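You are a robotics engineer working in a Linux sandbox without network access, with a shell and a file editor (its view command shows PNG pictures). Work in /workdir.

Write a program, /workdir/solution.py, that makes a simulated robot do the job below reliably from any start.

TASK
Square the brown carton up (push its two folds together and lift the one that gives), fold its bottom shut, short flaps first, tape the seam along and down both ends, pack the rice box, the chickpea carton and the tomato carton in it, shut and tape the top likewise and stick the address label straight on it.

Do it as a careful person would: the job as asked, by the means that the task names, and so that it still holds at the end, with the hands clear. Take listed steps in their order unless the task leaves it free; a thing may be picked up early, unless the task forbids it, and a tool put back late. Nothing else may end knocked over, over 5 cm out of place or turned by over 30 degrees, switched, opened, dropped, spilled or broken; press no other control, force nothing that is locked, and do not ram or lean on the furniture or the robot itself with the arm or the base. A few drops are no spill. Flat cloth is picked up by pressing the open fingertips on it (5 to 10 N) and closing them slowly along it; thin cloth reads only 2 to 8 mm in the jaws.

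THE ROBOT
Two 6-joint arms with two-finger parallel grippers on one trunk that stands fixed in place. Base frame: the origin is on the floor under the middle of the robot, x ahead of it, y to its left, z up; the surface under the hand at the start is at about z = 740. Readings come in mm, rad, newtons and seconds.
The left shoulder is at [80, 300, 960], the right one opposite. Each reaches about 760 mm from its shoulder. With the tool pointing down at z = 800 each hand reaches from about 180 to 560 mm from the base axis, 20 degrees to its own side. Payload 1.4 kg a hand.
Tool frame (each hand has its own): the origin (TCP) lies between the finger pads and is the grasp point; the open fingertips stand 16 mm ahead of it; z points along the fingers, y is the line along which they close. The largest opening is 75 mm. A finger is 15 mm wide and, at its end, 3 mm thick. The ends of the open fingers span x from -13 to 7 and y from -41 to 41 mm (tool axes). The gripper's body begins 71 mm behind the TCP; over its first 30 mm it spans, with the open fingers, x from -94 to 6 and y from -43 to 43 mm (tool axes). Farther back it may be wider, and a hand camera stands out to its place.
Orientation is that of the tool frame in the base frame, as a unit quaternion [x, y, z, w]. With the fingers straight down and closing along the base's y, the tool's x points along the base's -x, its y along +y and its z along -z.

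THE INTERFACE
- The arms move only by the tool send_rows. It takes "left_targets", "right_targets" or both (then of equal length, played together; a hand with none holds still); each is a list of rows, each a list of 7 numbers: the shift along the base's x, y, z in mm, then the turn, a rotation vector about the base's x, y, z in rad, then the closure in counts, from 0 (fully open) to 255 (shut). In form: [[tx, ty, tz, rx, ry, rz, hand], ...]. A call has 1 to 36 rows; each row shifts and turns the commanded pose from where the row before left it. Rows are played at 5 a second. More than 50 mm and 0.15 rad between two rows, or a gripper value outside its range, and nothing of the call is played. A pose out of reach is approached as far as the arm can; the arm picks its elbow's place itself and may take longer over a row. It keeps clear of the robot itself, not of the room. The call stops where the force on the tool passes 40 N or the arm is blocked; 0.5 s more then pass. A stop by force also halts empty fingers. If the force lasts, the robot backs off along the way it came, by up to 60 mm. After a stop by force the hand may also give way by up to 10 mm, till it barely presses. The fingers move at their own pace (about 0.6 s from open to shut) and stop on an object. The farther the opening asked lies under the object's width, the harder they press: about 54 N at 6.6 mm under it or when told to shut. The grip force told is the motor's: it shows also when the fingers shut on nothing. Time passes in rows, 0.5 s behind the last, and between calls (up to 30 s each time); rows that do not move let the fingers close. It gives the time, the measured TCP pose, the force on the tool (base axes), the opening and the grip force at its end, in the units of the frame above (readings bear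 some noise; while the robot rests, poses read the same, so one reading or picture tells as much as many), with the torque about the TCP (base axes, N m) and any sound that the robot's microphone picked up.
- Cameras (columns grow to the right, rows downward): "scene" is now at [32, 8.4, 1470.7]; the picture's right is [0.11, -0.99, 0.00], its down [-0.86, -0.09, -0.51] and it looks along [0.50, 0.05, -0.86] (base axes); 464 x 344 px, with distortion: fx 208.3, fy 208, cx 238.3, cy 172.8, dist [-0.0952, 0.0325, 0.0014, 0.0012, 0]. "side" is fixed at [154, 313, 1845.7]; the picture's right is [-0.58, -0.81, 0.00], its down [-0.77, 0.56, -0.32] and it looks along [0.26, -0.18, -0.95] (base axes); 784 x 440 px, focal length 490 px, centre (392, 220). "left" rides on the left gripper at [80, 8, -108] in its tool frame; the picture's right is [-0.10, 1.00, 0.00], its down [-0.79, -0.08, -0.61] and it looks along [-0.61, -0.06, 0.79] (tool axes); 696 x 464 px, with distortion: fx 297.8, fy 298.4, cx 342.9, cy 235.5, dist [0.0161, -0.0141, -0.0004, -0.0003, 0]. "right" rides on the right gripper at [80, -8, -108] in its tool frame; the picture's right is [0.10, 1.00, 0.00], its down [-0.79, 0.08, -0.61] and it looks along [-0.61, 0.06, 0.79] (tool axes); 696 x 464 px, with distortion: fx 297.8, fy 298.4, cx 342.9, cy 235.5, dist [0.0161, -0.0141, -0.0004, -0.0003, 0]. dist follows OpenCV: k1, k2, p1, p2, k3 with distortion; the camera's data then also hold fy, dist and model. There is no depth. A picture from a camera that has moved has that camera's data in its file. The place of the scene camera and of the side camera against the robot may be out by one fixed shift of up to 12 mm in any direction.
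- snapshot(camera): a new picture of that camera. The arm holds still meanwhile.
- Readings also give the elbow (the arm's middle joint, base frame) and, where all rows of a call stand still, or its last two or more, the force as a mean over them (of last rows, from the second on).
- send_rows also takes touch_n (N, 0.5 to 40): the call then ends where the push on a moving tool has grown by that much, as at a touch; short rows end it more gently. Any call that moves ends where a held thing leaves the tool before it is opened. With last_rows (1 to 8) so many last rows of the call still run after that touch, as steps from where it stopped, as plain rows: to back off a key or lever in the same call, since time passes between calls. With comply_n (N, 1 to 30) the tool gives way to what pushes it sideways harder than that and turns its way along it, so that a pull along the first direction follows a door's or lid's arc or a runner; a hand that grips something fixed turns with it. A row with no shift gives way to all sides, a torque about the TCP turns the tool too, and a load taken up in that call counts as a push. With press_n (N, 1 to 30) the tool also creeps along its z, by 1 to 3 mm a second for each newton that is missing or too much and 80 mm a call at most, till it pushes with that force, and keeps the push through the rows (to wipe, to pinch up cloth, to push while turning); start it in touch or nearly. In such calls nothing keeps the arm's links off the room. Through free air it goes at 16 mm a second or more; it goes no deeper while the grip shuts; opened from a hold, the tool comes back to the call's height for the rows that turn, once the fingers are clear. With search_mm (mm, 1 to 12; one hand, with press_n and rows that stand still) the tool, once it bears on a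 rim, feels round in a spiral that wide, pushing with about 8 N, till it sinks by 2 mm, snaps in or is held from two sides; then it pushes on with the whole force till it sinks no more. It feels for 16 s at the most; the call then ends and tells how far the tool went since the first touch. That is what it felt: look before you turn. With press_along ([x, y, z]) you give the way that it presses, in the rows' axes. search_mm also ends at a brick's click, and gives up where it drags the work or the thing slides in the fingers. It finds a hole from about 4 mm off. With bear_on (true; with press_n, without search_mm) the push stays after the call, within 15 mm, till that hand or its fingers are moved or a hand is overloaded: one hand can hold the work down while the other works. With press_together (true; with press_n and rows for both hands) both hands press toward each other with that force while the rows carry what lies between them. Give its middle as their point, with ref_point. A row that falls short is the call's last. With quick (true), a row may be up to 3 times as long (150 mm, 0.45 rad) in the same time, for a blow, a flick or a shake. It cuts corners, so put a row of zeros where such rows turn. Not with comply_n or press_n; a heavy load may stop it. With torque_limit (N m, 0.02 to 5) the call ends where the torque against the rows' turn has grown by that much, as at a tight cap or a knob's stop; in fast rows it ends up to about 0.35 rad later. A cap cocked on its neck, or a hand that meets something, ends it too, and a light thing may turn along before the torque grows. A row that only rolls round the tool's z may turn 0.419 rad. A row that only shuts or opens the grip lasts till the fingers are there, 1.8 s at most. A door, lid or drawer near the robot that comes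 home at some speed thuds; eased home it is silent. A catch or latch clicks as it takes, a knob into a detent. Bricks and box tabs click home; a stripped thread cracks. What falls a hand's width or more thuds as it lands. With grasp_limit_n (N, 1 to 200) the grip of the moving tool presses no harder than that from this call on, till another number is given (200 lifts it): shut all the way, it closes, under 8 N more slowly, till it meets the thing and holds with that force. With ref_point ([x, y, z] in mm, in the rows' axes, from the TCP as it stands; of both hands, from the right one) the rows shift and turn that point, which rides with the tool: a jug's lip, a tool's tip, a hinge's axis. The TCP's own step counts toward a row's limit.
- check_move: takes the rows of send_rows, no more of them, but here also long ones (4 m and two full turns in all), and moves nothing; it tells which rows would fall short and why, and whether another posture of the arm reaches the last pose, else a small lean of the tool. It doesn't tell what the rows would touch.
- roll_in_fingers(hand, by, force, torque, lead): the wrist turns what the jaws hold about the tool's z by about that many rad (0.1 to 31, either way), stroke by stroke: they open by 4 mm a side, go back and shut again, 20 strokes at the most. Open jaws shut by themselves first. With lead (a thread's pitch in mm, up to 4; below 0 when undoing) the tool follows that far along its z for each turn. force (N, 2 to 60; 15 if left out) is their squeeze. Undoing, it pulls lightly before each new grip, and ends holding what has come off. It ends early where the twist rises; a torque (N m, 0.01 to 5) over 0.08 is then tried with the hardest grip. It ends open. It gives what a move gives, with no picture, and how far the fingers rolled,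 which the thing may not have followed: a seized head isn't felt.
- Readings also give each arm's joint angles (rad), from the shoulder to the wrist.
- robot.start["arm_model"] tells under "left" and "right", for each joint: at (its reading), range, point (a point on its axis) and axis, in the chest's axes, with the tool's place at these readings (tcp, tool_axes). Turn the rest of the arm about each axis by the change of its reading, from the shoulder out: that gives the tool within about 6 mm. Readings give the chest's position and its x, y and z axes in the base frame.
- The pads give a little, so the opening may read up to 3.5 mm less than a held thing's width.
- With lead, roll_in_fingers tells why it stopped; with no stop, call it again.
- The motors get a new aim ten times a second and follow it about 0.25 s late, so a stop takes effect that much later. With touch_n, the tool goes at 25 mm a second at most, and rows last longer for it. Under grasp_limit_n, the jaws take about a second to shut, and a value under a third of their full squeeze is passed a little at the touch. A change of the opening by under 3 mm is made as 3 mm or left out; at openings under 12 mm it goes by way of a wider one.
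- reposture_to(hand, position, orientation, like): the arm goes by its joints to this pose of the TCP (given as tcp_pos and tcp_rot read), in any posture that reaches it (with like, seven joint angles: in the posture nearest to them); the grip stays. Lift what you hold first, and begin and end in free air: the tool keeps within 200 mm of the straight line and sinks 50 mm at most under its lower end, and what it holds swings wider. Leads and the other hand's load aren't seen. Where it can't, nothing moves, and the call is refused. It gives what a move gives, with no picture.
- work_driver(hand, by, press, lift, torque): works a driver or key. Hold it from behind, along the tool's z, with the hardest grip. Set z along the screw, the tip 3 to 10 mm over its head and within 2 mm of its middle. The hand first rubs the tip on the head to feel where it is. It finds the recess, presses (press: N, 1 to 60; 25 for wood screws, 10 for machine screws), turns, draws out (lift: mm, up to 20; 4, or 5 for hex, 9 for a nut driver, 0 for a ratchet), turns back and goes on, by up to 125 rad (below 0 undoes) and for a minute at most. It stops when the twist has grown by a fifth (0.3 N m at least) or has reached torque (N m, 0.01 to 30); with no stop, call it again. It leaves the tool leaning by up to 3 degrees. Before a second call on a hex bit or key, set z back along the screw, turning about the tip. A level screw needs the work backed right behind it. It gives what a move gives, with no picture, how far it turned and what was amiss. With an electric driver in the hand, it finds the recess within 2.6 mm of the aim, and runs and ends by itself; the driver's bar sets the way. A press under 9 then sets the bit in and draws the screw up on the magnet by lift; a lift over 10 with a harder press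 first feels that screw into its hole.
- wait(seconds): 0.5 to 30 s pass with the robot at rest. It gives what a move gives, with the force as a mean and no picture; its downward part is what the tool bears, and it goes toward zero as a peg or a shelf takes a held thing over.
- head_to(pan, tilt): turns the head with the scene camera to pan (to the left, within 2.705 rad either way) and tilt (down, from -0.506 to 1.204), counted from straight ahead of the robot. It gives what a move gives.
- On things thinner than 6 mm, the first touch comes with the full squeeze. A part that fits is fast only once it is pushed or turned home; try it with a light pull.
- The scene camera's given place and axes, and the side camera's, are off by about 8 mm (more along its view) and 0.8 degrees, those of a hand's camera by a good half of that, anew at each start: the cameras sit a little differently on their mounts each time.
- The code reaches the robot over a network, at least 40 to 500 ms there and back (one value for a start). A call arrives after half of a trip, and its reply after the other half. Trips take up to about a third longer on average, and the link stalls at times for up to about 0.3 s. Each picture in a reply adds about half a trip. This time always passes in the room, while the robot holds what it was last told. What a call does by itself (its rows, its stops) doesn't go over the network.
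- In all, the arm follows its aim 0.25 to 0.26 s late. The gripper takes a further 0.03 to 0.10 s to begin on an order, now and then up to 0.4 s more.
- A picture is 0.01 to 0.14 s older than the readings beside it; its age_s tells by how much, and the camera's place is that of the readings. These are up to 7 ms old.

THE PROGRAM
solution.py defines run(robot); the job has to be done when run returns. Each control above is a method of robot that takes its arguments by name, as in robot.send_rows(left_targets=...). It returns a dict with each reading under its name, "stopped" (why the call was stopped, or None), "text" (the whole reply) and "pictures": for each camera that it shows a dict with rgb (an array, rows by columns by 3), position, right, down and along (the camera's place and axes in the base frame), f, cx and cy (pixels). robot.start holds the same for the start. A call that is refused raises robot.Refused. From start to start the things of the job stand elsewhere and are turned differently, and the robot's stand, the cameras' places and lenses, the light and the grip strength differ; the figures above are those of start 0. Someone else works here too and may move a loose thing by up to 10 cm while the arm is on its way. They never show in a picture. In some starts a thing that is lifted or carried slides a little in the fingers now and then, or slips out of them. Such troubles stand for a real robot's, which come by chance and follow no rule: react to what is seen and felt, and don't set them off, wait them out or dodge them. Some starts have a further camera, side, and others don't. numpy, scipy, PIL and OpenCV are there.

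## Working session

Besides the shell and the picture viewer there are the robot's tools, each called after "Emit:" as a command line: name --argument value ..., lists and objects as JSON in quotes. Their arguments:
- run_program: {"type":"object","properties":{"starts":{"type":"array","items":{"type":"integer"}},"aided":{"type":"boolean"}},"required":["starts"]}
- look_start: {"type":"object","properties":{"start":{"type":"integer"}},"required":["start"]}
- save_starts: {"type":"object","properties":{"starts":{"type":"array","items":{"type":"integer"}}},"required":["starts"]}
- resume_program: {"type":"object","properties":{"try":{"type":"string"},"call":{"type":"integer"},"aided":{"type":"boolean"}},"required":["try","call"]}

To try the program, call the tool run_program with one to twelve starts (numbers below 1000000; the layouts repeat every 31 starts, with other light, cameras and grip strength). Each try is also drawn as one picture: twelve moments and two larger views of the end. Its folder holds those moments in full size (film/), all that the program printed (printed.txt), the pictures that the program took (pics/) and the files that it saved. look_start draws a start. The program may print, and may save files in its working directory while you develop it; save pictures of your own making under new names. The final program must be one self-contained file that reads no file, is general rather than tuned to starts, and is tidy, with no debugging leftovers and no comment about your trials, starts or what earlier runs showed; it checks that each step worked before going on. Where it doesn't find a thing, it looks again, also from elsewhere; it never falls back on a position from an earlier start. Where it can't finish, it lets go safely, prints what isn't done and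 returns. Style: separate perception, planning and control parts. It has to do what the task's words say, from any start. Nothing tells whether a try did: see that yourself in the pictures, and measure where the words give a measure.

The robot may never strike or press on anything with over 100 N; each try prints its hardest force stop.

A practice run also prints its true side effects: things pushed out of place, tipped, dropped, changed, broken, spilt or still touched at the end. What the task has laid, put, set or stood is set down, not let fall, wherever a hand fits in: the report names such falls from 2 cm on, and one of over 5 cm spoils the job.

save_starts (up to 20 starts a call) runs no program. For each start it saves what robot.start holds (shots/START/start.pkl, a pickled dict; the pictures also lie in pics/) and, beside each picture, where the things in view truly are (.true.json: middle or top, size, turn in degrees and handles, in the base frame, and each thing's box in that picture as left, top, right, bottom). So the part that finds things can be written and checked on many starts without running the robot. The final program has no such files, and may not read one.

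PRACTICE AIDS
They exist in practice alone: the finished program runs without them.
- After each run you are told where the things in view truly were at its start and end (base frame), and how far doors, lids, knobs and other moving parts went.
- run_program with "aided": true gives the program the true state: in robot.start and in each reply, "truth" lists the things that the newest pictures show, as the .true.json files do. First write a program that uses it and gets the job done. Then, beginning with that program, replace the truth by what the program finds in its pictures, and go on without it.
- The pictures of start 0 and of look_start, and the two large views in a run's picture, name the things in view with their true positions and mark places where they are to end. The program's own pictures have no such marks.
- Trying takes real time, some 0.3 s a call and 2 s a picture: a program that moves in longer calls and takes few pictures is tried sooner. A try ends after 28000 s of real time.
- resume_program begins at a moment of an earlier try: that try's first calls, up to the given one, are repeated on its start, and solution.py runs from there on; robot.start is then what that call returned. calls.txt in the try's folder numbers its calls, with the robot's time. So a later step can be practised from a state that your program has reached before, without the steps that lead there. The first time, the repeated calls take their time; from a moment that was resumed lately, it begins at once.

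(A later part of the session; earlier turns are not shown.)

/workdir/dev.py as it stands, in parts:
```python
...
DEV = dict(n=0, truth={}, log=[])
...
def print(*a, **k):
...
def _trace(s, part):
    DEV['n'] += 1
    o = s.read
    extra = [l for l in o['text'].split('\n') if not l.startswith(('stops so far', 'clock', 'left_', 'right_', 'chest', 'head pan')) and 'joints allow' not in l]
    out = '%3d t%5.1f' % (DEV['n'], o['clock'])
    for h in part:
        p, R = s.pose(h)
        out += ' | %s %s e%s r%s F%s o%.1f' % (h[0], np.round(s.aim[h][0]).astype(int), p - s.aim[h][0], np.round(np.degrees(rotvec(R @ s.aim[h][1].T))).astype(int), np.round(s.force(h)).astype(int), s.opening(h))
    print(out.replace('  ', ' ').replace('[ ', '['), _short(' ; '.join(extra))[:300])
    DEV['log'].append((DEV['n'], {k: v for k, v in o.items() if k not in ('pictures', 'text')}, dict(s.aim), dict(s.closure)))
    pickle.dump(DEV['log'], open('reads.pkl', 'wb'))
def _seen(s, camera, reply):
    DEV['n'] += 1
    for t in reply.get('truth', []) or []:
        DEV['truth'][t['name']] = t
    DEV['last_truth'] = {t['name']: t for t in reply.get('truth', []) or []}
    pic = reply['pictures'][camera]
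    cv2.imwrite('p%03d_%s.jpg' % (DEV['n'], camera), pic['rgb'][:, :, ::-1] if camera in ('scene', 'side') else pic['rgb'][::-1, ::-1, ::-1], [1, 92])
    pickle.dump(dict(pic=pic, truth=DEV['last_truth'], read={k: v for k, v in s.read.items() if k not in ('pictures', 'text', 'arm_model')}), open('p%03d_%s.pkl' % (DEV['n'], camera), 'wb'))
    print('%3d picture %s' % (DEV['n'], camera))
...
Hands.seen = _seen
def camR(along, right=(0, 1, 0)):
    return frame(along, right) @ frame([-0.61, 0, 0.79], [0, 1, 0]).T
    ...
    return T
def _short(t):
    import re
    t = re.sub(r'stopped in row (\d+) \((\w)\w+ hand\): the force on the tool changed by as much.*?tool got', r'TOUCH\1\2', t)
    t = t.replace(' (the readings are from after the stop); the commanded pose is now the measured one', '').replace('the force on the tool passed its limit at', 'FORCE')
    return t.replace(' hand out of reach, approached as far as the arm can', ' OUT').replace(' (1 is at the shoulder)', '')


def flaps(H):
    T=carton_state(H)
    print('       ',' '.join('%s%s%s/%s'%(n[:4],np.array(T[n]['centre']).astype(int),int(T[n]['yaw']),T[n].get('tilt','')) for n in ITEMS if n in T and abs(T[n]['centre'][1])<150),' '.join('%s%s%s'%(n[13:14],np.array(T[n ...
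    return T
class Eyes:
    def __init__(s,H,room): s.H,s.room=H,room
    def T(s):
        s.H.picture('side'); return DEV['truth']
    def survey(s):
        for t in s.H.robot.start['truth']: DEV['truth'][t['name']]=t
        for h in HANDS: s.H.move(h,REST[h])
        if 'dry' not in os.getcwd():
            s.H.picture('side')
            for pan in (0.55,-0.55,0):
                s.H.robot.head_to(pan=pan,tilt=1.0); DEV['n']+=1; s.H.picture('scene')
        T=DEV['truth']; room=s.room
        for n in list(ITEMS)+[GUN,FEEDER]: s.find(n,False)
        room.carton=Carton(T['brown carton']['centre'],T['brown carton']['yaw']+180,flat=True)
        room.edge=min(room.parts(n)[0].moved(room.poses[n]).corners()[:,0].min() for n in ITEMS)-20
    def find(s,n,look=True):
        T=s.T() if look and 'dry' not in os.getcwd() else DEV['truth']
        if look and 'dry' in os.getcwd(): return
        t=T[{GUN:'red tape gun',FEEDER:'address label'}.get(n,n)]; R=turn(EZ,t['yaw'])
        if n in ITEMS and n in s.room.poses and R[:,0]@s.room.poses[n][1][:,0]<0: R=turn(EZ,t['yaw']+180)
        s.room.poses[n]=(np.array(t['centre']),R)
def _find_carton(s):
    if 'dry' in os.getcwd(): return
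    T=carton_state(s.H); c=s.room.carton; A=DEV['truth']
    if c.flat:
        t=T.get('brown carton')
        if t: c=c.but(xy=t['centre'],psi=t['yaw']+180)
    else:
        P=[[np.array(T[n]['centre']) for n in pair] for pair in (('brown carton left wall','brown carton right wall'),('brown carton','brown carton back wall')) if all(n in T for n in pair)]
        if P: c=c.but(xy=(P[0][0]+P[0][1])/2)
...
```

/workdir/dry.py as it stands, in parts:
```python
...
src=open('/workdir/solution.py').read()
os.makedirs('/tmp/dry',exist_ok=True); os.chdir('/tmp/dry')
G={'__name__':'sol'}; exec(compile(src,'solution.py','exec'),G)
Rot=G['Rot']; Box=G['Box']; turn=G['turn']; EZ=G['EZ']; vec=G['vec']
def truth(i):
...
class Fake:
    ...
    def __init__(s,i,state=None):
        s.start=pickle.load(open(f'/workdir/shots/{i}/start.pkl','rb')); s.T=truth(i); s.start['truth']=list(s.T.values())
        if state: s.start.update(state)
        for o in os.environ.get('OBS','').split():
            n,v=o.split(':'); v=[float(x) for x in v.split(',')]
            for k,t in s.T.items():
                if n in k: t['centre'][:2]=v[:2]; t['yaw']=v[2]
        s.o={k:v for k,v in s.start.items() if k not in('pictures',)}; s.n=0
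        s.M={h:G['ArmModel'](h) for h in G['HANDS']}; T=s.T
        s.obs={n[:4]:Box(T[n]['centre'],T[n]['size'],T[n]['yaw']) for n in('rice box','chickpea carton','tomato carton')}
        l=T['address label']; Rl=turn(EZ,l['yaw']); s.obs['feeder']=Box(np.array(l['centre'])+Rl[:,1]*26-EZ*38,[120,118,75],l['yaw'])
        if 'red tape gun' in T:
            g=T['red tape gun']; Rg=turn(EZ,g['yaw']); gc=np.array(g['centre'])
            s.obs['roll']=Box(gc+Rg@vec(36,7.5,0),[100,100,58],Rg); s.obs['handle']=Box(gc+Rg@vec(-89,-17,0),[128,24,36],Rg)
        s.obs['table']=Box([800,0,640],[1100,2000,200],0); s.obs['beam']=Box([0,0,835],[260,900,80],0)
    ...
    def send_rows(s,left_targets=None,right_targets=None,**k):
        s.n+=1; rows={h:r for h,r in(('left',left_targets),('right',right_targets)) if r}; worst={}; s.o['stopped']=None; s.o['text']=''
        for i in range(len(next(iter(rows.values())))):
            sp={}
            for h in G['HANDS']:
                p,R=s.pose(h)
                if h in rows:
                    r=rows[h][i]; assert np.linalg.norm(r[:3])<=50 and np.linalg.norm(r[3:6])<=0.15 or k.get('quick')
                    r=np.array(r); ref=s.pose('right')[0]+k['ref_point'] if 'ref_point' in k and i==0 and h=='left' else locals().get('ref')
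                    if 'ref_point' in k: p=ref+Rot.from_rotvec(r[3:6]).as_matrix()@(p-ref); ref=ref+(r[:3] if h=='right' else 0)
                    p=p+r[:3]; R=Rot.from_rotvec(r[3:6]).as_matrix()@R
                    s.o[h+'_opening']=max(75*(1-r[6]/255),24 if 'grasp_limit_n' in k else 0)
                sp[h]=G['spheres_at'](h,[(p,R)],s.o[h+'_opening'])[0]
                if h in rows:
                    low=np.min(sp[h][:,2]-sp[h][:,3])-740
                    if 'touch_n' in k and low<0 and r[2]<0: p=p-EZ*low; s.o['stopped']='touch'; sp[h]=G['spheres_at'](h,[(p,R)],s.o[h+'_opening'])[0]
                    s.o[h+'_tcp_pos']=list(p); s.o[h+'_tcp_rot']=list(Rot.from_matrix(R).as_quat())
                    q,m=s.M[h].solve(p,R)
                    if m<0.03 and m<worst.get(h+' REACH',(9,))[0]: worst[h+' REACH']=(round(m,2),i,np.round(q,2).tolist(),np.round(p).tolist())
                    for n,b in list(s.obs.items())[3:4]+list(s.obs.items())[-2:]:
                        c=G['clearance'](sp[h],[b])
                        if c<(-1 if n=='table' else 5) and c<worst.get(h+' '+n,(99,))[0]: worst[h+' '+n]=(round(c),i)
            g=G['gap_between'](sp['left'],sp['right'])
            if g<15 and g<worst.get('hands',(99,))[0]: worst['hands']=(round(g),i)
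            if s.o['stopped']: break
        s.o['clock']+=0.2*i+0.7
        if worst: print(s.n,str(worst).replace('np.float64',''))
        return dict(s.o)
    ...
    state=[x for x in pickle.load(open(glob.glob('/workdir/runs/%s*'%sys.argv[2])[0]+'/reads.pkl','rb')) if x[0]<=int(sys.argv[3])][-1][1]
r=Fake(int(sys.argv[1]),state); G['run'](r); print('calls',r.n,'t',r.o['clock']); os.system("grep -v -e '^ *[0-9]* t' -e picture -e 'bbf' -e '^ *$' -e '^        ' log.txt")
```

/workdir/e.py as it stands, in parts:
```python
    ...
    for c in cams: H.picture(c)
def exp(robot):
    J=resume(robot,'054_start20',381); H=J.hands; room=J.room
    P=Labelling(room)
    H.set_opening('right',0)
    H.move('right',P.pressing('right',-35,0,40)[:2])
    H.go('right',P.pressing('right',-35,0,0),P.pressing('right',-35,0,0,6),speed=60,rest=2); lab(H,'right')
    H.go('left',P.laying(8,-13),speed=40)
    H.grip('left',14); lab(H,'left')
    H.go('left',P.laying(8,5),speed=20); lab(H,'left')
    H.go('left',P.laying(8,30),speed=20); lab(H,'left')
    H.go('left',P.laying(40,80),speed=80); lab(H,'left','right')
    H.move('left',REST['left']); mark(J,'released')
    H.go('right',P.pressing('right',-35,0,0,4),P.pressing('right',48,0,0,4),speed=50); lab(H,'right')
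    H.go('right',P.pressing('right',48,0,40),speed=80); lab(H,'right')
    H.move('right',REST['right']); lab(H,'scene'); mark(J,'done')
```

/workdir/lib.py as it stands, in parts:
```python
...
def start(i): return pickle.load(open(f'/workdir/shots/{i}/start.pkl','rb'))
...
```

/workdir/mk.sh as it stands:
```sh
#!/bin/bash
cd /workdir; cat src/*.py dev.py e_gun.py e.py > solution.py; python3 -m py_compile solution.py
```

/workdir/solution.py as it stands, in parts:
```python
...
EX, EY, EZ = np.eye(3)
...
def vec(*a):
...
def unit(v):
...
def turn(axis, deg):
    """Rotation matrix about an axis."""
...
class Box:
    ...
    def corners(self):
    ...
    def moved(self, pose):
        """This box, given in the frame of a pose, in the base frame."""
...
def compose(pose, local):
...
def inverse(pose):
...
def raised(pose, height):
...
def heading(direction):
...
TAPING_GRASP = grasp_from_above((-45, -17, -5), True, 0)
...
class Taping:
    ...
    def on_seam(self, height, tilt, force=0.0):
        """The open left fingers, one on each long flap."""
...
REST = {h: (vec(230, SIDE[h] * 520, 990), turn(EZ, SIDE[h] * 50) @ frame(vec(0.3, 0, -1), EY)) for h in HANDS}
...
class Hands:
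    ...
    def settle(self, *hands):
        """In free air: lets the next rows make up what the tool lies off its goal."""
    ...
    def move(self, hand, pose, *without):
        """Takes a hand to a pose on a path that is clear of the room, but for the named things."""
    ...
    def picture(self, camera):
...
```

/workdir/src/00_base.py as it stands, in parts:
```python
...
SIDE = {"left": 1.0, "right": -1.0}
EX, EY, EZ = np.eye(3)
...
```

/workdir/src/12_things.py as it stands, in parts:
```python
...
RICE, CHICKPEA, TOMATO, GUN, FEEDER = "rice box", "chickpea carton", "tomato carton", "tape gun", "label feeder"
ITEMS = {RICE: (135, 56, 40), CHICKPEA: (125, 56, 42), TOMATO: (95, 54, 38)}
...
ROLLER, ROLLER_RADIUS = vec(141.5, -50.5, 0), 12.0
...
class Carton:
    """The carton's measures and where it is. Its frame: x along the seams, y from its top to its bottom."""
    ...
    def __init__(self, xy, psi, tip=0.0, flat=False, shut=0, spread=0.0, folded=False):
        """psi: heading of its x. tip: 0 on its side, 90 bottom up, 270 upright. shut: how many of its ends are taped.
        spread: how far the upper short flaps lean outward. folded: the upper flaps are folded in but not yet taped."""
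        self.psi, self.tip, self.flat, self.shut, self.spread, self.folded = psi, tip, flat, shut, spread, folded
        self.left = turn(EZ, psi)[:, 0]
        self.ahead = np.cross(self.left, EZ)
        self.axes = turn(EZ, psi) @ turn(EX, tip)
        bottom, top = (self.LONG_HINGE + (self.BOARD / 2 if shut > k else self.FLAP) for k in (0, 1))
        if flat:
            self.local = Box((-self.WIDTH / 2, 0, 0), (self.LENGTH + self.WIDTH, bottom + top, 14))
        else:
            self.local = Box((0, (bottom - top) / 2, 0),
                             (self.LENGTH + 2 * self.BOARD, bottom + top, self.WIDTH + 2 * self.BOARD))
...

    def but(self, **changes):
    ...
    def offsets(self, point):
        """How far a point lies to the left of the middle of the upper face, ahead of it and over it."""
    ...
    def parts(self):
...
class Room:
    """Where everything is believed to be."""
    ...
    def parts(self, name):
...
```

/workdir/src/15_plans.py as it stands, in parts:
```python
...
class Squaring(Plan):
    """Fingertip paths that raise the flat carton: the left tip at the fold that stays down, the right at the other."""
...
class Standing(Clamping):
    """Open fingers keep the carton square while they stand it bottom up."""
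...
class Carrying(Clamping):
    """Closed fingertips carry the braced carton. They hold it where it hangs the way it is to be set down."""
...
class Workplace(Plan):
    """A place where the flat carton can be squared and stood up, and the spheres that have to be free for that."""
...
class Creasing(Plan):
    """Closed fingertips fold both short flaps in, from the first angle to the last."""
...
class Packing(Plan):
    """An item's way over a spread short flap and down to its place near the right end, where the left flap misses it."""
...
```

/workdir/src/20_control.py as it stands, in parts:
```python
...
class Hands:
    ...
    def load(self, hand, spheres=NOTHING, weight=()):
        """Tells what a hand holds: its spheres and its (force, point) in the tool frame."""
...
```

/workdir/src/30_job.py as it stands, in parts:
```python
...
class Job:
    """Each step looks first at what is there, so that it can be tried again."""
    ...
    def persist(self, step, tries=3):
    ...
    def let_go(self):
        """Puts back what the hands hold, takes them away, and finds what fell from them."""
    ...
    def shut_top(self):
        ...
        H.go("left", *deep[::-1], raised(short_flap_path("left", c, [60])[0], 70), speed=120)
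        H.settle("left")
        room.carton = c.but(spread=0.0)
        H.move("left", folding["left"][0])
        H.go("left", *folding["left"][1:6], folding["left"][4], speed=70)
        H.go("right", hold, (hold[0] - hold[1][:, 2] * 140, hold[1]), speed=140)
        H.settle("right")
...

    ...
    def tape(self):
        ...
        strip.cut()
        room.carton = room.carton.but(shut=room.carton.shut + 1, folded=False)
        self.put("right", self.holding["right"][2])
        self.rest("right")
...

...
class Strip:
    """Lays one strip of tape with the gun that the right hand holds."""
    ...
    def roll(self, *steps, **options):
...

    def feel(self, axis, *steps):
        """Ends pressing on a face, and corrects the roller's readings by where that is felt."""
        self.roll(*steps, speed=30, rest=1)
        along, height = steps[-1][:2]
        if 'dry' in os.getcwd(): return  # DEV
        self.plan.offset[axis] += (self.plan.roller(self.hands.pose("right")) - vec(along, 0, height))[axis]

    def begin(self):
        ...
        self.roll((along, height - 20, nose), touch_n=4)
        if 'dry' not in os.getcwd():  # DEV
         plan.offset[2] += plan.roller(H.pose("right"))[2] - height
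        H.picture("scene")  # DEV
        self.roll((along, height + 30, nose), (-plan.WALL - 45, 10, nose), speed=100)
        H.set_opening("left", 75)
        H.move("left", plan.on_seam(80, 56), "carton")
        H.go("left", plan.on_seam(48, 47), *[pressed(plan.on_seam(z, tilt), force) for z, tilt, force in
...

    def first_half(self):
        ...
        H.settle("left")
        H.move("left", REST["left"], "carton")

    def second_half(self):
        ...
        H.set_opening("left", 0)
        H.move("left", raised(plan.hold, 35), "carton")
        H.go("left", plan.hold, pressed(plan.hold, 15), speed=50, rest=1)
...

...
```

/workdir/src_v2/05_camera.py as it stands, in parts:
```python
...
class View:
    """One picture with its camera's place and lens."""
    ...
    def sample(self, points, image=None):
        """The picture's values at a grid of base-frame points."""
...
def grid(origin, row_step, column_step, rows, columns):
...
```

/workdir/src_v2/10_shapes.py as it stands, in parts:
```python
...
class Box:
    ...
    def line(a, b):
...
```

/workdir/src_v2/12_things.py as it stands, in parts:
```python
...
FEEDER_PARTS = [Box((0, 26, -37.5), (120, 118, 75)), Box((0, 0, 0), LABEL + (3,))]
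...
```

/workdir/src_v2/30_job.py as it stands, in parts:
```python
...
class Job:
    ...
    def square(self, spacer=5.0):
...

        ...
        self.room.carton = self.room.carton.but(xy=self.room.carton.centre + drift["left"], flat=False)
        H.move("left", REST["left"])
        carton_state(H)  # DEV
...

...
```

```bash
cd /workdir && python3 - <<'E'
p='src/30_job.py'; s=open(p).read()
s=s.replace('''    def feel(self, axis, *steps):
        """Ends pressing on a face, and corrects the roller's readings by where that is felt."""
        self.roll(*steps, speed=30, rest=1)
        along, height = steps[-1][:2]
        if 'dry' in os.getcwd(): return  # DEV
        self.plan.offset[axis] += (self.plan.roller(self.hands.pose("right")) - vec(along, 0, height))[axis]
''','''    def correct(self, axis, along, height):
        """Corrects the roller's readings on one axis by the place where it is known to touch."""
        self.plan.offset[axis] += (self.plan.roller(self.hands.pose("right")) - vec(along, 0, height))[axis]

    def feel(self, axis, *steps):
        self.roll(*steps, speed=30, rest=1)
        self.correct(axis, *steps[-1][:2])
''')
s=s.replace('''        if 'dry' not in os.getcwd():  # DEV
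         plan.offset[2] += plan.roller(H.pose("right"))[2] - height
''','''        self.correct(2, along, height)
''')
s=s.replace('H.move("left", plan.on_seam(80, 56), "carton")','H.move("left", plan.on_seam(80, 56))')
s=s.replace('''        H.settle("left")
        H.move("left", REST["left"], "carton")

    def second_half''','''        H.settle("left")
        H.room.carton = plan.carton.but(shut=1 if plan.carton.tip == 90 else 2, folded=False)
        H.move("left", REST["left"])

    def second_half''')
s=s.replace('raised(plan.hold, 35), "carton")','raised(plan.hold, 35))').replace('H.move("left", REST["left"], "carton")','H.move("left", REST["left"])')
s=s.replace('''        room.carton = room.carton.but(shut=room.carton.shut + 1, folded=False)
''','')
open(p,'w').write(s)
p='src/12_things.py'; s=open(p).read()
s=s.replace('''        bottom, top = (self.LONG_HINGE + (self.BOARD / 2 if shut > k else self.FLAP) for k in (0, 1))
''','''        flaps = [self.BOARD / 2 if shut > k else 60.0 if folded and shut == k else self.FLAP for k in (0, 1)]
        bottom, top = self.LONG_HINGE + vec(*flaps)
''')
open(p,'w').write(s)

p='dev.py'; s=open(p).read()
s=s[:s.index('def camR(')]+'''def _short(t):
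    import re
    t = re.sub(r'stopped in row (\\d+) \\((\\w)\\w+ hand\\): the force on the tool changed by as much.*?tool got', r'TOUCH\\1\\2', t)
    t = t.replace(' (the readings are from after the stop); the commanded pose is now the measured one', '').replace('the force on the tool passed its limit at', 'FORCE')
    return t.replace(' hand out of reach, approached as far as the arm can', ' OUT').replace(' (1 is at the shoulder)', '')
DRY = 'dry' in os.getcwd()
if DRY: Strip.correct = lambda *a: None
LOCAL = {'': ('centre', (0, 0, -86.75)), ' back wall': ('centre', (0, 0, 86.75)), ' left wall': ('centre', (121.75, 0, 0)), ' right wall': ('centre', (-121.75, 0, 0))}
for _e, _k in ((' top flap', -1), (' bottom flap', 1)):
    LOCAL.update({' front' + _e: ('pivot', (0, 50.5 * _k, -86.75)), ' back' + _e: ('pivot', (0, 50.5 * _k, 86.75)), ' left' + _e: ('pivot', (121.75, 47 * _k, 0)), ' right' + _e: ('pivot', (-121.75, 47 * _k, 0))})
def true_carton(T, c):
    """the carton c moved to where the truth has it; and the worst misfit"""
    pairs = []
    for n, (key, loc) in LOCAL.items():
        t = T.get('brown carton' + n)
        if t is None: continue
        loc = np.array(loc, float)
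        if c.flat:
            k = (loc[2] + 86.75) / 173.5; loc = vec(np.clip(loc[0], -120, 120) - 170 * k, loc[1], 0)
        pairs.append((loc, np.array(t[key])))
        if 'front' in n or 'back' in n:
            if 'flap' in n: a = np.array(t['axis']); a = a * np.sign(a @ c.left); pairs += [(loc + EX * k, np.array(t[key]) + a * k) for k in (-120, 120)]
    if len(pairs) < 2: return None, 0
    A = np.array([turn(EX, c.tip) @ a for a, b in pairs]); B = np.array([b for a, b in pairs])
    a, b = A - A.mean(0), B - B.mean(0)
    psi = np.degrees(np.arctan2(np.sum(a[:, 0] * b[:, 1] - a[:, 1] * b[:, 0]), np.sum(a[:, :2] * b[:, :2])))
    R = turn(EZ, psi); new = c.but(xy=B.mean(0) - R @ A.mean(0), psi=psi)
    return new, np.abs(new.centre + A @ R.T - B).max()
def angles(T):
    return ' '.join('%s=%d' % (''.join(w[0] for w in n.split()[2:]), t['now']) for n, t in sorted(T.items()) if 'now' in t)
TNAME = {GUN: 'red tape gun', FEEDER: 'address label'}
class TruthEyes:
    def __init__(s, H, room): s.H, s.room = H, room
    def look(s, cam='scene', **tag):
        DEV['tag'] = tag; s.H.picture(cam); T = dict(DEV['last_truth'])
        return T
    def survey(s):
        for t in s.H.robot.start['truth']: DEV['truth'][t['name']] = t
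        if not DRY:
            for pan in (0.5, -0.5, 0):
                s.H.robot.head_to(pan=pan, tilt=1.1); DEV['n'] += 1; s.look(what='survey')
        T = DEV['truth']; room = s.room
        for n in list(ITEMS) + [GUN, FEEDER]: room.poses[n] = s.pose(T, n)
        room.carton = true_carton(T, Carton((0, 0), 90, flat=True))[0]
        room.edge = min(room.parts(n)[0].moved(room.poses[n]).corners()[:, 0].min() for n in ITEMS) - 15
        print('   edge', room.edge)
    def pose(s, T, n):
        t = T[TNAME.get(n, n)]; R = turn(EZ, t['yaw'])
        if n in ITEMS and n in s.room.poses and R[:, 0] @ s.room.poses[n][1][:, 0] < 0: R = turn(EZ, t['yaw'] + 180)
        if n in s.room.poses: print('   %s off' % n, np.array(t['centre']) - s.room.poses[n][0], round(heading((s.room.poses[n][1].T @ R)[:, 0])), 'tilt', t.get('tilt'))
        return np.array(t['centre']), R
    def find(s, n):
        if DRY: return
        T = s.look(what=n)
        if TNAME.get(n, n) in T: s.room.poses[n] = s.pose(T, n)
        else: print('   NOT SEEN', n)
    def close_up(s, hand, n):
        if DRY: return s.room.carton if n == 'carton' else s.room.poses[n]
        T = s.look(hand, what=n)
        if n == 'carton': return None
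        if TNAME.get(n, n) not in T: print('   NOT SEEN', n); return None
        pose = s.pose(T, n)
        if np.linalg.norm(pose[0] - s.room.poses[n][0]) > 30: return None
        s.room.poses[n] = pose
        return pose
    def see_packed(s, hand, n):
        if DRY: return
        t = s.look(hand, what='packed').get(n)
        if t: print('   packed', n, s.room.carton.offsets(np.array(t['centre'])), t['yaw'], t.get('tilt'))
    def find_carton(s, expected=None):
        c = s.room.carton = expected or s.room.carton
        if DRY: return c
        T = s.look(what='carton'); new, miss = true_carton(T, c)
        if new is None: print('   NOT SEEN carton'); return c
        print('   carton tip %d' % c.tip, new.centre[:2], '%.1f' % new.psi, 'off', (new.centre - c.centre)[:2], '%.1f' % (new.psi - c.psi), 'miss %d' % miss, angles(T))
        if miss > 40: raise SystemExit('carton is not as expected')
        s.room.carton = new
        return new
    def find_roller(s, plan, cam):
        if DRY: return
        s.look(cam, what='roller'); tr = true_roller(s.H, plan, DEV['last_truth'])
        if tr is not None and cam == 'left': plan.offset[1] += plan.roller(s.H.pose('right'))[1] - tr[1] + plan.DRIFT * plan.FIRST_NOSE
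        print('     ROLLER', cam, plan.roller(s.H.pose('right')), 'true', tr, 'off', plan.offset)
def true_roller(H, plan, T):
    c = plan.carton; g = compose(H.pose('right'), inverse(TAPING_GRASP)); t = T.get('red tape gun')
    if not t or 'handles' not in t: return None
    d = unit(np.array(t['handles'][0]) - t['centre']); d0 = unit(g[1] @ vec(-93.2, -17.6, 0)); Rt = Rot.from_rotvec(np.cross(d0, d)).as_matrix() @ g[1]
    return (true_carton(T, c)[0] or c).offsets(np.array(t['centre']) + Rt @ ROLLER)
def roller(strip, plan):
    if not DRY: print('     roller', plan.roller(strip.hands.pose('right')), 'off', plan.offset)
if 'Eyes' not in globals(): Eyes = TruthEyes
def room_state(room):
    return dict(vars(room), carton=room.carton and {k: getattr(room.carton, k) for k in ('centre', 'psi', 'tip', 'flat', 'shut', 'spread', 'folded')})
def load_room(room, st):
    vars(room).update(st); c = st['carton'] and dict(st['carton'])
    room.carton = c and Carton(c.pop('centre'), **c)
    return room
def mark(J, k, label=''):
    st = dict(k=k, hands={k: v for k, v in vars(J.hands).items() if k not in ('robot', 'room', 'read')}, room=room_state(J.room), holding=J.holding, gun_home=J.gun_home,
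              workplace=J.workplace and (J.workplace.flat.centre, J.workplace.keep_clear), truth=DEV['truth'], eyes={k: v for k, v in vars(J.eyes).items() if k not in ('H', 'hands', 'room')})
    pickle.dump(st, open('state%03d.pkl' % DEV['n'], 'wb')); print('=== MARK', DEV['n'], 'step', k, label, 't', round(J.hands.read['clock']))
def resume(robot, run, call):
    import glob
    J = Job(robot); d = glob.glob('/workdir/runs/%s*' % run)[0]; st = pickle.load(open(d + '/state%03d.pkl' % call, 'rb'))
    vars(J.hands).update(st['hands']); load_room(J.room, st['room']); J.holding, J.gun_home, DEV['truth'] = st['holding'], st['gun_home'], st['truth']; vars(J.eyes).update(st['eyes'])
    if st['workplace']: J.workplace = Workplace.__new__(Workplace); J.workplace.flat = Carton(st['workplace'][0], 90, flat=True); J.workplace.keep_clear = st['workplace'][1]
    DEV['log'] = [x for x in pickle.load(open(d + '/reads.pkl', 'rb')) if x[0] <= call]; DEV['n'] = call
    return J, st['k']
def steps(J, first=0, last=99, tries=3):
    for k, (name, step) in list(enumerate(J.steps()))[first:last + 1]:
        mark(J, k, name); J.persist(step, tries)
    mark(J, k + 1, 'end')
    if last == 99: J.let_go()
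def run(robot):
    import traceback
    try: exp(robot)
    except BaseException: print('!!! ' + traceback.format_exc()[-700:])
'''
s=s.replace("pickle.dump(dict(pic=pic, truth=DEV['last_truth'],","pickle.dump(dict(pic=pic, truth=DEV['last_truth'], tag=DEV.pop('tag', {}), room=room_state(s.room), held=dict(s.held),")
s=s.replace("    pic = reply['pictures'][camera]\n","    pic = reply['pictures'][camera]\n    if DRY: return\n")
s=s.replace("    pickle.dump(DEV['log'], open('reads.pkl', 'wb'))","    if not DRY: pickle.dump(DEV['log'], open('reads.pkl', 'wb'))")
open('dev.py','w').write(s)
open('e.py','w').write("def exp(robot):\n    steps(Job(robot),tries=1 if DRY else 3)\n")
open('mk.sh','w').write("#!/bin/bash\ncd /workdir; cat src/*.py dev.py e.py > solution.py; python3 -m py_compile solution.py\n")
p='dry.py'; s=open(p).read()
s=s.replace("os.makedirs('/tmp/dry',exist_ok=True); os.chdir('/tmp/dry')","D='/tmp/dry'+sys.argv[1]; os.makedirs(D,exist_ok=True); os.chdir(D)")
s=s.replace("        if state: s.start.update(state)","""        if 'red tape gun' not in s.T or 'brown carton' not in s.T:
            o=truth(20 if i!=29 else i)
            if 'red tape gun' not in s.T: s.T['red tape gun']=dict(o['red tape gun'],centre=[520,-260,769.]); s.start['truth']=list(s.T.values())
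        if state: s.start.update(state)""")
s=s.replace("s.o[h+'_opening']=max(75*(1-r[6]/255),24 if 'grasp_limit_n' in k else 0)","""s.floor=getattr(s,'floor',{}); want=75*(1-r[6]/255)
                    if 'grasp_limit_n' in k: s.floor[h]=24 if s.o[h+'_opening']>40 else 0
                    elif want>0: s.floor[h]=0
                    s.o[h+'_opening']=max(want,s.floor.get(h,0))""")
s=s.replace("""os.system("grep -v -e '^ *[0-9]* t' -e picture -e 'bbf' -e '^ *$' -e '^        ' log.txt")""","""os.system(os.environ.get('F',"grep -v -e '^ *[0-9]* t' -e picture -e 'bbf' -e '^ *$' -e '^        ' -e span -e level log.txt"))""")
open(p,'w').write(s)
E
./mk.sh && time python3 dry.py 20
```

```text
=== MARK 0 step 0 find the things t 0
!!! turn all(self.send({h: r[first:first + 36] for h, r in rows.items()}, **options)
  File "solution.py", line 997, in send
    self.read = self.robot.send_rows(**options, **{
  File "/workdir/dry.py", line 46, in send_rows
    elif want>0: s.floor[h]=0
TypeError: 'function' object does not support item assignment
calls 1 t 0.0
real	0m0.443s
user	0m0.487s
sys	0m0.073s
```

```bash
cd /workdir && sed -i "s/s.floor=getattr(s,'floor',{}); want/want/; s/; s.n=0$/; s.n=0; s.floor={}/" dry.py && time python3 dry.py 20
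```

```text
=== MARK 0 step 0 find the things t 0
   edge 276.01428209754926
=== MARK 2 step 1 make room t 5
    plan Workplace 0.64
   workplace [472.   0. 747.]
    plan Moving 1.0
!!! Failure('the chickpea carton is not in the fingers')
!!! e 1115, in persist
    return step()
  File "solution.py", line 1214, in make_room
    self.ready(name, Packing.either_way(room, name))
    ~~~~~~~~~~^^^^^^^^^^^^^^^^^^^^^^^^^^^^^^^^^^^^^^
  File "solution.py", line 1207, in ready
    self.relocate(name, lambda: parking(room, name, keep_clear, next_grasps))
    ~~~~~~~~~~~~~^^^^^^^^^^^^^^^^^^^^^^^^^^^^^^^^^^^^^^^^^^^^^^^^^^^^^^^^^^^^
  File "solution.py", line 1196, in relocate
    self.put(HAND_FOR[name], self.pick(name, planner).place)
  File "solution.py", line 1166, in pick
    raise Failure("the %s is not in the fingers" % name)
sol.Failure: the chickpea carton is not in the fingers
calls 8 t 15.400000000000002
real	0m3.289s
user	0m3.430s
sys	0m0.060s
```

```bash
cd /workdir && python3 - <<'E'
s=open('dry.py').read()
s=s.replace("if 'grasp_limit_n' in k: s.floor[h]=24 if s.o[h+'_opening']>40 else 0","if 'grasp_limit_n' in k: s.floor[h]=(24 if s.o[h+'_opening']>40 else 0) if i==0 else s.floor[h]")
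s=s.replace("s.o[h+'_opening']=max(want,s.floor.get(h,0))","s.o[h+'_opening']=max(want,s.floor.get(h,0))")
open('dry.py','w').write(s)
E
time python3 dry.py 20 | tr '\n' ';' | sed 's/=== MARK/\n/g; s/  */ /g'; wc -l solution.py
```

```text
 0 step 0 find the things t 0; edge 276.01428209754926;
 2 step 1 make room t 5; plan Workplace 0.64; workplace [472. 0. 747.]; plan Moving 1.0; plan Moving 1.0;
 24 step 2 square the carton t 43; plan Dragging 0.97; plan Squaring 1.0;
 52 step 3 stand it bottom up t 92; plan Standing 0.43;
 57 step 4 fold the short bottom flaps t 110; plan Creasing 1.0;
 63 step 5 fold the long bottom flaps t 136; plan Folding 0.73;
 67 step 6 tape the bottom t 150; plan Carrying 1.0; plan Taking 0.91; plan Taping 0.57;
 117 step 7 lay the carton on its side t 282; plan Carrying 1.0; plan Carrying 0.96;
 127 step 8 stand it upright t 312; plan Carrying 0.97;
 132 step 9 spread the short top flaps t 330; plan Spreading 1.0;
 138 step 10 pack the rice box t 349; plan Packing 0.97; rests -16.159263953822347;
 149 step 11 pack the chickpea carton t 371; plan Packing 0.89; rests -16.039406120732224;
 161 step 12 pack the tomato carton t 398; plan Packing 0.96; rests -16.011715787601702;
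 173 step 13 shut the top t 423; plan Creasing 1.0; plan Folding 0.71;
 186 step 14 tape the top t 465; plan Carrying 1.0; plan Taking 0.91; plan Taping 0.64;
 236 step 15 stick the label on t 593; plan Labelling 0.93;
 277 step 16 put the tape gun back t 649; plan Moving 1.0;
 288 step 17 end t 668;31 {'left table': (-5, 0), 'right table': (-5, 0)};57 {'left REACH': ((0.03), 5, [0.12, 1.13, 1.28, 1.51, 0.31, -1.21], [473.0, 177.0, 878.0]), 'right REACH': ((0.03), 5, [-0.12, 1.13, 1.28, 1.51, 2.83, 1.21], [473.0, -177.0, 878.0])};calls 288 t 667.6000000000004;1713 solution.py
real	0m16.413s
user	0m16.042s
sys	0m0.574s
```

```bash
cd /workdir && cat > dryall.sh <<'E'
#!/bin/bash
cd /workdir
one(){ OMP_NUM_THREADS=1 OPENBLAS_NUM_THREADS=1 python3 dry.py $1 > /tmp/dryout_$1.txt 2>&1; }
export -f one
echo ${@:-$(seq 0 30)} | tr ' ' '\n' | xargs -P2 -I{} bash -c 'one {}'
for i in ${@:-$(seq 0 30)}; do python3 - $i <<'P'
import sys,re
t=open('/tmp/dryout_%s.txt'%sys.argv[1]).read()
low=[f'{a}{b}' for a,b in re.findall(r'plan (\w+) (-?[\d.]+)',t) if float(b)<0.4]
last=re.findall(r'step (\d+)',t)
print(sys.argv[1],'step',last[-1:] ,re.findall(r'edge (\d+)',t),re.findall(r'workplace (\[.*?\])',t),'moves',t.count('Moving'),low,re.findall(r'!!! (\w+\(.*\))\n',t)[:1] or (t[-200:] if '!!!' in t or 'Error' in t else ''),[l[:70] for l in t.split('\n') if re.match(r'\d+ \{',l) and not re.match(r"\d+ \{'(left|right) table': \(-[0-9],",l) and 'REACH\': ((0.0' not in l])
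P
done
E
chmod +x dryall.sh; time ./dryall.sh
```

```text
0 step ['17'] ['277'] ['[455. -20. 747.]'] moves 3 ['Workplace0.33', 'Standing0.35']  ["57 {'left feeder': (5, 5)}"]
1 step ['7'] ['231'] ['[455. -20. 747.]'] moves 2 ['Workplace0.33', 'Standing0.34', 'Carrying-0.29'] ["Failure('no way found for carrying')"] ["57 {'left feeder': (5, 5)}"]
2 step ['17'] ['280'] ['[472.   0. 747.]'] moves 3 []  ["53 {'left feeder': (4, 22)}", "55 {'left feeder': (4, 0)}"]
3 step ['7'] ['373'] ['[472. -20. 747.]'] moves 2 ['Carrying-0.15'] ["Failure('no way found for carrying')"] []
4 step ['17'] ['314'] ['[472. -20. 747.]'] moves 3 ['Workplace0.36']  []
5 step ['17'] ['336'] ['[472.   0. 747.]'] moves 3 ['Taking0.3', 'Taking0.3']  []
6 step ['7'] ['371'] ['[472.   0. 747.]'] moves 2 ['Carrying-0.1'] ["Failure('no way found for carrying')"] []
7 step ['17'] ['300'] ['[440.   0. 747.]'] moves 3 ['Standing0.34']  []
8 step ['17'] ['366'] ['[472.   0. 747.]'] moves 4 ['Carrying0.01']  ["137 {'left REACH': ((-0.02), 5, [0.0, 1.25, 0.42, 1.56, 0.7, 0.0], [52"]
9 step ['17'] ['348'] ['[472.   0. 747.]'] moves 3 []  []
10 step ['17'] ['273'] ['[455. -20. 747.]'] moves 2 ['Workplace0.28', 'Standing0.15']  ["42 {'left feeder': (4, 24)}", "44 {'left feeder': (4, 0)}"]
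11 step ['17'] ['299'] ['[440.   0. 747.]'] moves 3 []  []
12 step ['17'] ['303'] ['[440.   0. 747.]'] moves 3 []  []
13 step ['1'] ['397'] [] moves 0 ['Workplace-0.04'] ["Failure('no way found for workplace')"] []
14 step ['17'] ['285'] ['[455. -20. 747.]'] moves 3 ['Workplace0.28', 'Standing0.3', 'Packing0.21']  []
15 step ['17'] ['287'] ['[472.   0. 747.]'] moves 3 []  []
16 step ['7'] ['245'] ['[440. -20. 747.]'] moves 2 ['Workplace0.35', 'Carrying-0.12'] ["Failure('no way found for carrying')"] []
17 step ['17'] ['299'] ['[472.   0. 747.]'] moves 3 []  []
18 step ['1'] ['328'] [] moves 0 ['Workplace-0.08'] ["Failure('no way found for workplace')"] []
19 step ['17'] ['276'] ['[440.  20. 747.]'] moves 3 ['Workplace0.3', 'Squaring0.3', 'Standing0.19']  []
20 step ['17'] ['276'] ['[472.   0. 747.]'] moves 3 []  []
21 step ['1'] ['306'] ['[472.   0. 747.]'] moves 0 [] ["Failure('no free place for the chickpea carton')"] []
22 step ['11'] ['396'] ['[472.   0. 747.]'] moves 3 ['Workplace0.03', 'Moving0.37', 'Taking0.38', 'Carrying0.1', 'Packing-0.04'] ["Failure('no way found for packing')"] []
23 step ['17'] ['336'] ['[472.   0. 747.]'] moves 3 []  []
24 step ['17'] ['300'] ['[440.   0. 747.]'] moves 2 ['Carrying0.33']  []
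25 step ['3'] ['275'] ['[440. -20. 747.]'] moves 1 ['Workplace0.13', 'Standing-0.08'] ["Failure('no way found for standing')"] ["37 {'left feeder': (4, 2)}"]
26 step ['17'] ['264'] ['[472. -20. 747.]'] moves 2 ['Workplace0.35']  []
27 step ['17'] ['296'] ['[440.  20. 747.]'] moves 3 ['Workplace0.23', 'Squaring0.34', 'Standing0.19', 'Carrying0.19']  ["131 {'left feeder': (4, 33)}", "132 {'left feeder': (4, 0)}"]
28 step ['17'] ['349'] ['[472.   0. 747.]'] moves 2 []  []
29 step ['1'] ['401'] [] moves 0 ['Workplace-0.24'] ["Failure('no way found for workplace')"] []
30 step ['17'] ['308'] ['[440.   0. 747.]'] moves 4 []  []
real	3m47.488s
user	7m10.249s
sys	0m13.716s
```

```bash
cd /workdir && cat > t22.py <<'E'
from lib import *
tiles=[];E={}
for i in range(31):
    s=start(i); T=truth(i); v=View(s['pictures']['scene'])
    g=grid((900,700,740),-EX*4,-EY*4,190,350); im=v.sample(g)
    lum=im.astype(float).mean(2)[:,110:240]
    prof=np.percentile(lum,50,axis=1); d=prof[:-2]-prof[2:]; xs=900-4*(np.arange(len(d))+1)
    ok=(xs<420)&(xs>200); 
    l=T['address label']; b=FEEDER_PARTS[0].moved((np.array(l['centre']),turn(EZ,l['yaw'])))
    c=b.corners()[::2,:2]
    print(i,'edge?',xs[ok][np.argmax(d[ok])],'carton',T.get('brown carton',{}).get('centre'),'label',l['centre'][:2],l['yaw'],'fmin y',c[np.argmin(c[:,1])].round(),'min x',c[np.argmin(c[:,0])].round())
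    if i in (1,3,6,13,16,18,21,22,25,29,8,27):
        im=im.copy()
        for x in (300,400,500,600): cv2.line(im,(0,(900-x)//4),(8,(900-x)//4),(255,0,0))
        cv2.putText(im,str(i),(12,15),0,0.5,(255,255,255)); tiles.append(im)
cv2.imwrite('v/a.png',np.vstack([np.hstack(tiles[k:k+4]) for k in (0,4,8)])[:,:,::-1])
E
python3 t22.py
```

```text
0 edge? 228 carton [349.0, 141.0, 742.0] label [545.0, 368.0] -123.0 fmin y [584. 271.] min x [485. 336.]
1 edge? 224 carton [352.0, 139.0, 742.0] label [552.0, 356.0] -106.0 fmin y [617. 275.] min x [504. 307.]
2 edge? 284 carton [475.0, 154.0, 742.0] label [528.0, 469.0] -87.0 fmin y [498. 407.] min x [492. 527.]
3 edge? 332 carton [481.0, 167.0, 742.0] label [583.0, 406.0] -94.0 fmin y [664. 340.] min x [546. 348.]
4 edge? 288 carton [465.0, 107.0, 742.0] label [570.0, 358.0] -90.0 fmin y [537. 298.] min x [537. 418.]
5 edge? 276 carton [442.0, -9.0, 742.0] label [659.0, 227.0] -99.0 fmin y [734. 154.] min x [617. 173.]
6 edge? 320 carton [447.0, 113.0, 742.0] label [680.0, 339.0] -105.0 fmin y [747. 259.] min x [633. 290.]
7 edge? 280 carton [425.0, 41.0, 742.0] label [583.0, 266.0] -81.0 fmin y [560. 202.] min x [541. 320.]
8 edge? 324 carton [524.0, 119.0, 742.0] label [649.0, 341.0] -67.0 fmin y [642. 273.] min x [595. 383.]
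9 edge? 300 carton [501.0, 55.0, 742.0] label [689.0, 317.0] -101.0 fmin y [761. 242.] min x [645. 264.]
10 edge? 224 carton [368.0, 50.0, 742.0] label [538.0, 325.0] -73.0 fmin y [524. 258.] min x [489. 373.]
11 edge? 268 carton [470.0, 98.0, 742.0] label [592.0, 394.0] -65.0 fmin y [587. 326.] min x [537. 434.]
12 edge? 296 carton [454.0, 13.0, 742.0] label [608.0, 245.0] -110.0 fmin y [667. 160.] min x [556. 200.]
13 edge? 384 carton [517.0, 27.0, 742.0] label [734.0, 218.0] -55.0 fmin y [741. 150.] min x [673. 248.]
14 edge? 276 carton [457.0, 103.0, 742.0] label [542.0, 345.0] -61.0 fmin y [542. 277.] min x [484. 381.]
15 edge? 284 carton [518.0, 178.0, 742.0] label [584.0, 454.0] -101.0 fmin y [656. 379.] min x [540. 401.]
16 edge? 224 carton [364.0, 56.0, 742.0] label [577.0, 229.0] -101.0 fmin y [649. 154.] min x [533. 176.]
17 edge? 208 carton [431.0, 8.0, 742.0] label [618.0, 220.0] -95.0 fmin y [697. 153.] min x [580. 163.]
18 edge? 288 carton [407.0, -79.0, 742.0] label [504.0, 272.0] -89.0 fmin y [472. 211.] min x [470. 331.]
19 edge? 272 carton [465.0, 7.0, 742.0] label [570.0, 258.0] -90.0 fmin y [537. 198.] min x [537. 318.]
20 edge? 268 carton [498.0, -26.0, 742.0] label [658.0, 221.0] -88.0 fmin y [627. 160.] min x [623. 280.]
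21 edge? 268 carton [475.0, 42.0, 742.0] label [635.0, 267.0] -123.0 fmin y [674. 170.] min x [575. 235.]
22 edge? 336 carton [506.0, 90.0, 742.0] label [674.0, 339.0] -94.0 fmin y [755. 273.] min x [637. 281.]
23 edge? 304 carton [438.0, 2.0, 742.0] label [639.0, 257.0] -129.0 fmin y [667. 157.] min x [576. 231.]
24 edge? 204 carton [442.0, 89.0, 742.0] label [606.0, 314.0] -94.0 fmin y [687. 248.] min x [569. 256.]
25 edge? 240 carton [415.0, 57.0, 742.0] label [520.0, 308.0] -90.0 fmin y [487. 248.] min x [487. 368.]
26 edge? 228 carton [423.0, 56.0, 742.0] label [564.0, 332.0] -73.0 fmin y [550. 265.] min x [515. 380.]
27 edge? 276 carton [445.0, 70.0, 742.0] label [571.0, 268.0] -101.0 fmin y [643. 193.] min x [527. 215.]
28 edge? 328 carton [483.0, 121.0, 742.0] label [669.0, 275.0] -60.0 fmin y [670. 207.] min x [610. 310.]
29 edge? 328 carton None label [620.0, 358.0] -90.0 fmin y [587. 298.] min x [587. 418.]
30 edge? 284 carton [406.0, -41.0, 742.0] label [629.0, 171.0] -93.0 fmin y [711. 107.] min x [593. 113.]
```

View /workdir/v/a.png

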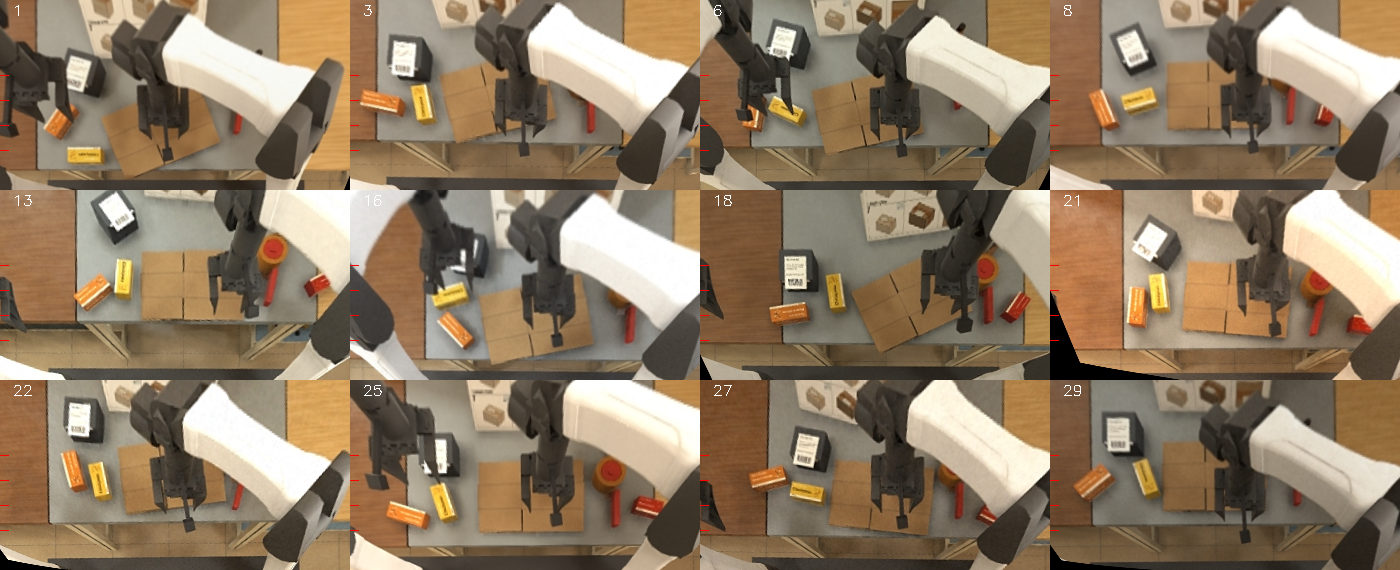

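```bash
cd /workdir && cat > t23.py <<'E'
from lib import *
print=__builtins__.print
def empty():
    r=Room(); r.edge=400; return r
room=empty()
xs=range(380,561,20); ys=(-120,-90,-60,-30,0,30)
def table(name,f):
    print(name,' '.join('%5d'%x for x in xs))
    for y in ys: print('%5d'%y,' '*(len(name)-5),' '.join('%5.2f'%f(x,y) for x in xs))
def sq(x,y):
    room.carton=Carton((x,y),90,flat=True); return Squaring(room,room.carton).fit
def st(x,y):
    room.carton=Carton((x,y),90); return Standing(room,room.carton.but(tip=90)).fit
def t1(x,y):
    room.carton=Carton((x-45,y),90,tip=90,shut=1); return Carrying(room,room.carton.but(xy=(x,y),tip=180)).fit
def t2(x,y):
    room.carton=Carton((x+60,y),90,tip=180,shut=1); return Carrying(room,room.carton.but(xy=(x,y),tip=270)).fit
def cr(x,y):
    room.carton=Carton((x,y),90,tip=90); return Creasing(room,np.linspace(-22,174,12)).fit
def pk(x,y):
    room.carton=Carton((x,y),90,tip=270,shut=1,spread=40); f=[]
    for n in ITEMS:
        room.poses={n:(vec(380,SIDE[HAND_FOR[n]]*420,760),np.eye(3))}; f.append(Packing(room,n).fit)
    room.poses={}
    return min(f)
table('square',sq);table('stand',st);table('crease',cr);table('tumble1 goal',t1);table('tumble2 goal',t2)
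ys=(-60,0);table('packing',pk)
E
python3 t23.py
```

```text
square   380   400   420   440   460   480   500   520   540   560
 -120    1.00  1.00  1.00  1.00  1.00  1.00  1.00  1.00  1.00  1.00
  -90    1.00  1.00  1.00  1.00  1.00  1.00  1.00  1.00  1.00  1.00
  -60    1.00  1.00  1.00  1.00  1.00  1.00  1.00  1.00  1.00  1.00
  -30    1.00  1.00  1.00  1.00  1.00  1.00  1.00  1.00  1.00  1.00
    0    1.00  1.00  1.00  1.00  1.00  1.00  1.00  1.00  1.00  1.00
   30    1.00  1.00  1.00  1.00  1.00  1.00  1.00  1.00  1.00  1.00
stand   380   400   420   440   460   480   500   520   540   560
 -120  -2.32 -2.35 -2.35 -2.39 -2.38 -2.33 -3.27 -3.61 -3.44 -3.35
  -90  -1.63 -1.55 -1.40 -1.35 -1.30 -1.29 -1.81 -2.66 -2.83 -2.78
  -60  -0.39 -0.26 -0.13 -0.08 -0.06 -0.09 -0.31 -0.81 -1.29 -1.75
  -30   0.43  0.38  0.37  0.32  0.29  0.29  0.30  0.32  0.36 -0.59
    0   0.56  0.59  0.61  0.63  0.63  0.64  0.65  0.65  0.66  0.68
   30   0.43  0.38  0.37  0.32  0.29  0.28  0.29  0.32  0.36 -0.59
crease   380   400   420   440   460   480   500   520   540   560
 -120   -0.68 -0.51 -0.35 -0.22 -0.14 -0.28 -0.49 -1.06 -1.82 -2.59
  -90    0.19  0.33  0.45  0.55  0.63  0.50  0.31 -0.20 -0.97 -1.77
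  -60    1.00  1.00  1.00  1.00  1.00  1.00  1.00  0.61 -0.19 -1.00
  -30    1.00  1.00  1.00  1.00  1.00  1.00  1.00  1.00  0.53 -0.30
    0    1.00  1.00  1.00  1.00  1.00  1.00  1.00  1.00  1.00  0.33
   30    1.00  1.00  1.00  1.00  1.00  1.00  1.00  1.00  0.53 -0.30
tumble1 goal   380   400   420   440   460   480   500   520   540   560
 -120         -0.56 -0.04 -0.08  0.33  0.57  0.83  0.45 -0.16 -1.04 -0.77
  -90         -0.15 -0.05  0.13  0.48  0.53  0.66  0.93  0.51 -0.43 -0.94
  -60         -0.58 -0.16  0.38  0.26  0.59  0.67  0.36  0.58  0.27 -0.68
  -30         -0.41 -0.14  0.36  0.60  0.50  0.89  0.72  0.24  0.27 -0.34
    0         -0.47 -0.14  0.44  0.59  0.79  0.84  0.96  0.35  0.35 -0.08
   30         -0.41 -0.14  0.36  0.60  0.50  0.89  0.72  0.24  0.27 -0.34
tumble2 goal   380   400   420   440   460   480   500   520   540   560
 -120          0.97  0.72  0.72  0.72  0.72  0.26 -0.00 -0.00 -0.47 -0.64
  -90          0.97  0.97  0.87  0.72  0.72  0.72  0.25 -0.00 -0.00 -0.64
  -60          0.98  0.97  0.97  0.97  0.72  0.72  0.72 -0.00 -0.00 -0.50
  -30          0.98  0.98  0.97  0.97  0.97  0.72  0.72  0.22 -0.00 -0.16
    0          0.98  0.98  0.98  0.97  0.97  0.93  0.72  0.48 -0.00 -0.00
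   30          0.98  0.98  0.97  0.97  0.97  0.72  0.72  0.22 -0.00 -0.16
packing   380   400   420   440   460   480   500   520   540   560
  -60     1.00  0.89  0.64  0.43 -0.12 -0.53 -1.17 -1.81 -2.48 -3.15
    0     1.00  1.00  1.00  0.99  0.85  0.51 -0.12 -0.62 -1.32 -2.02
```

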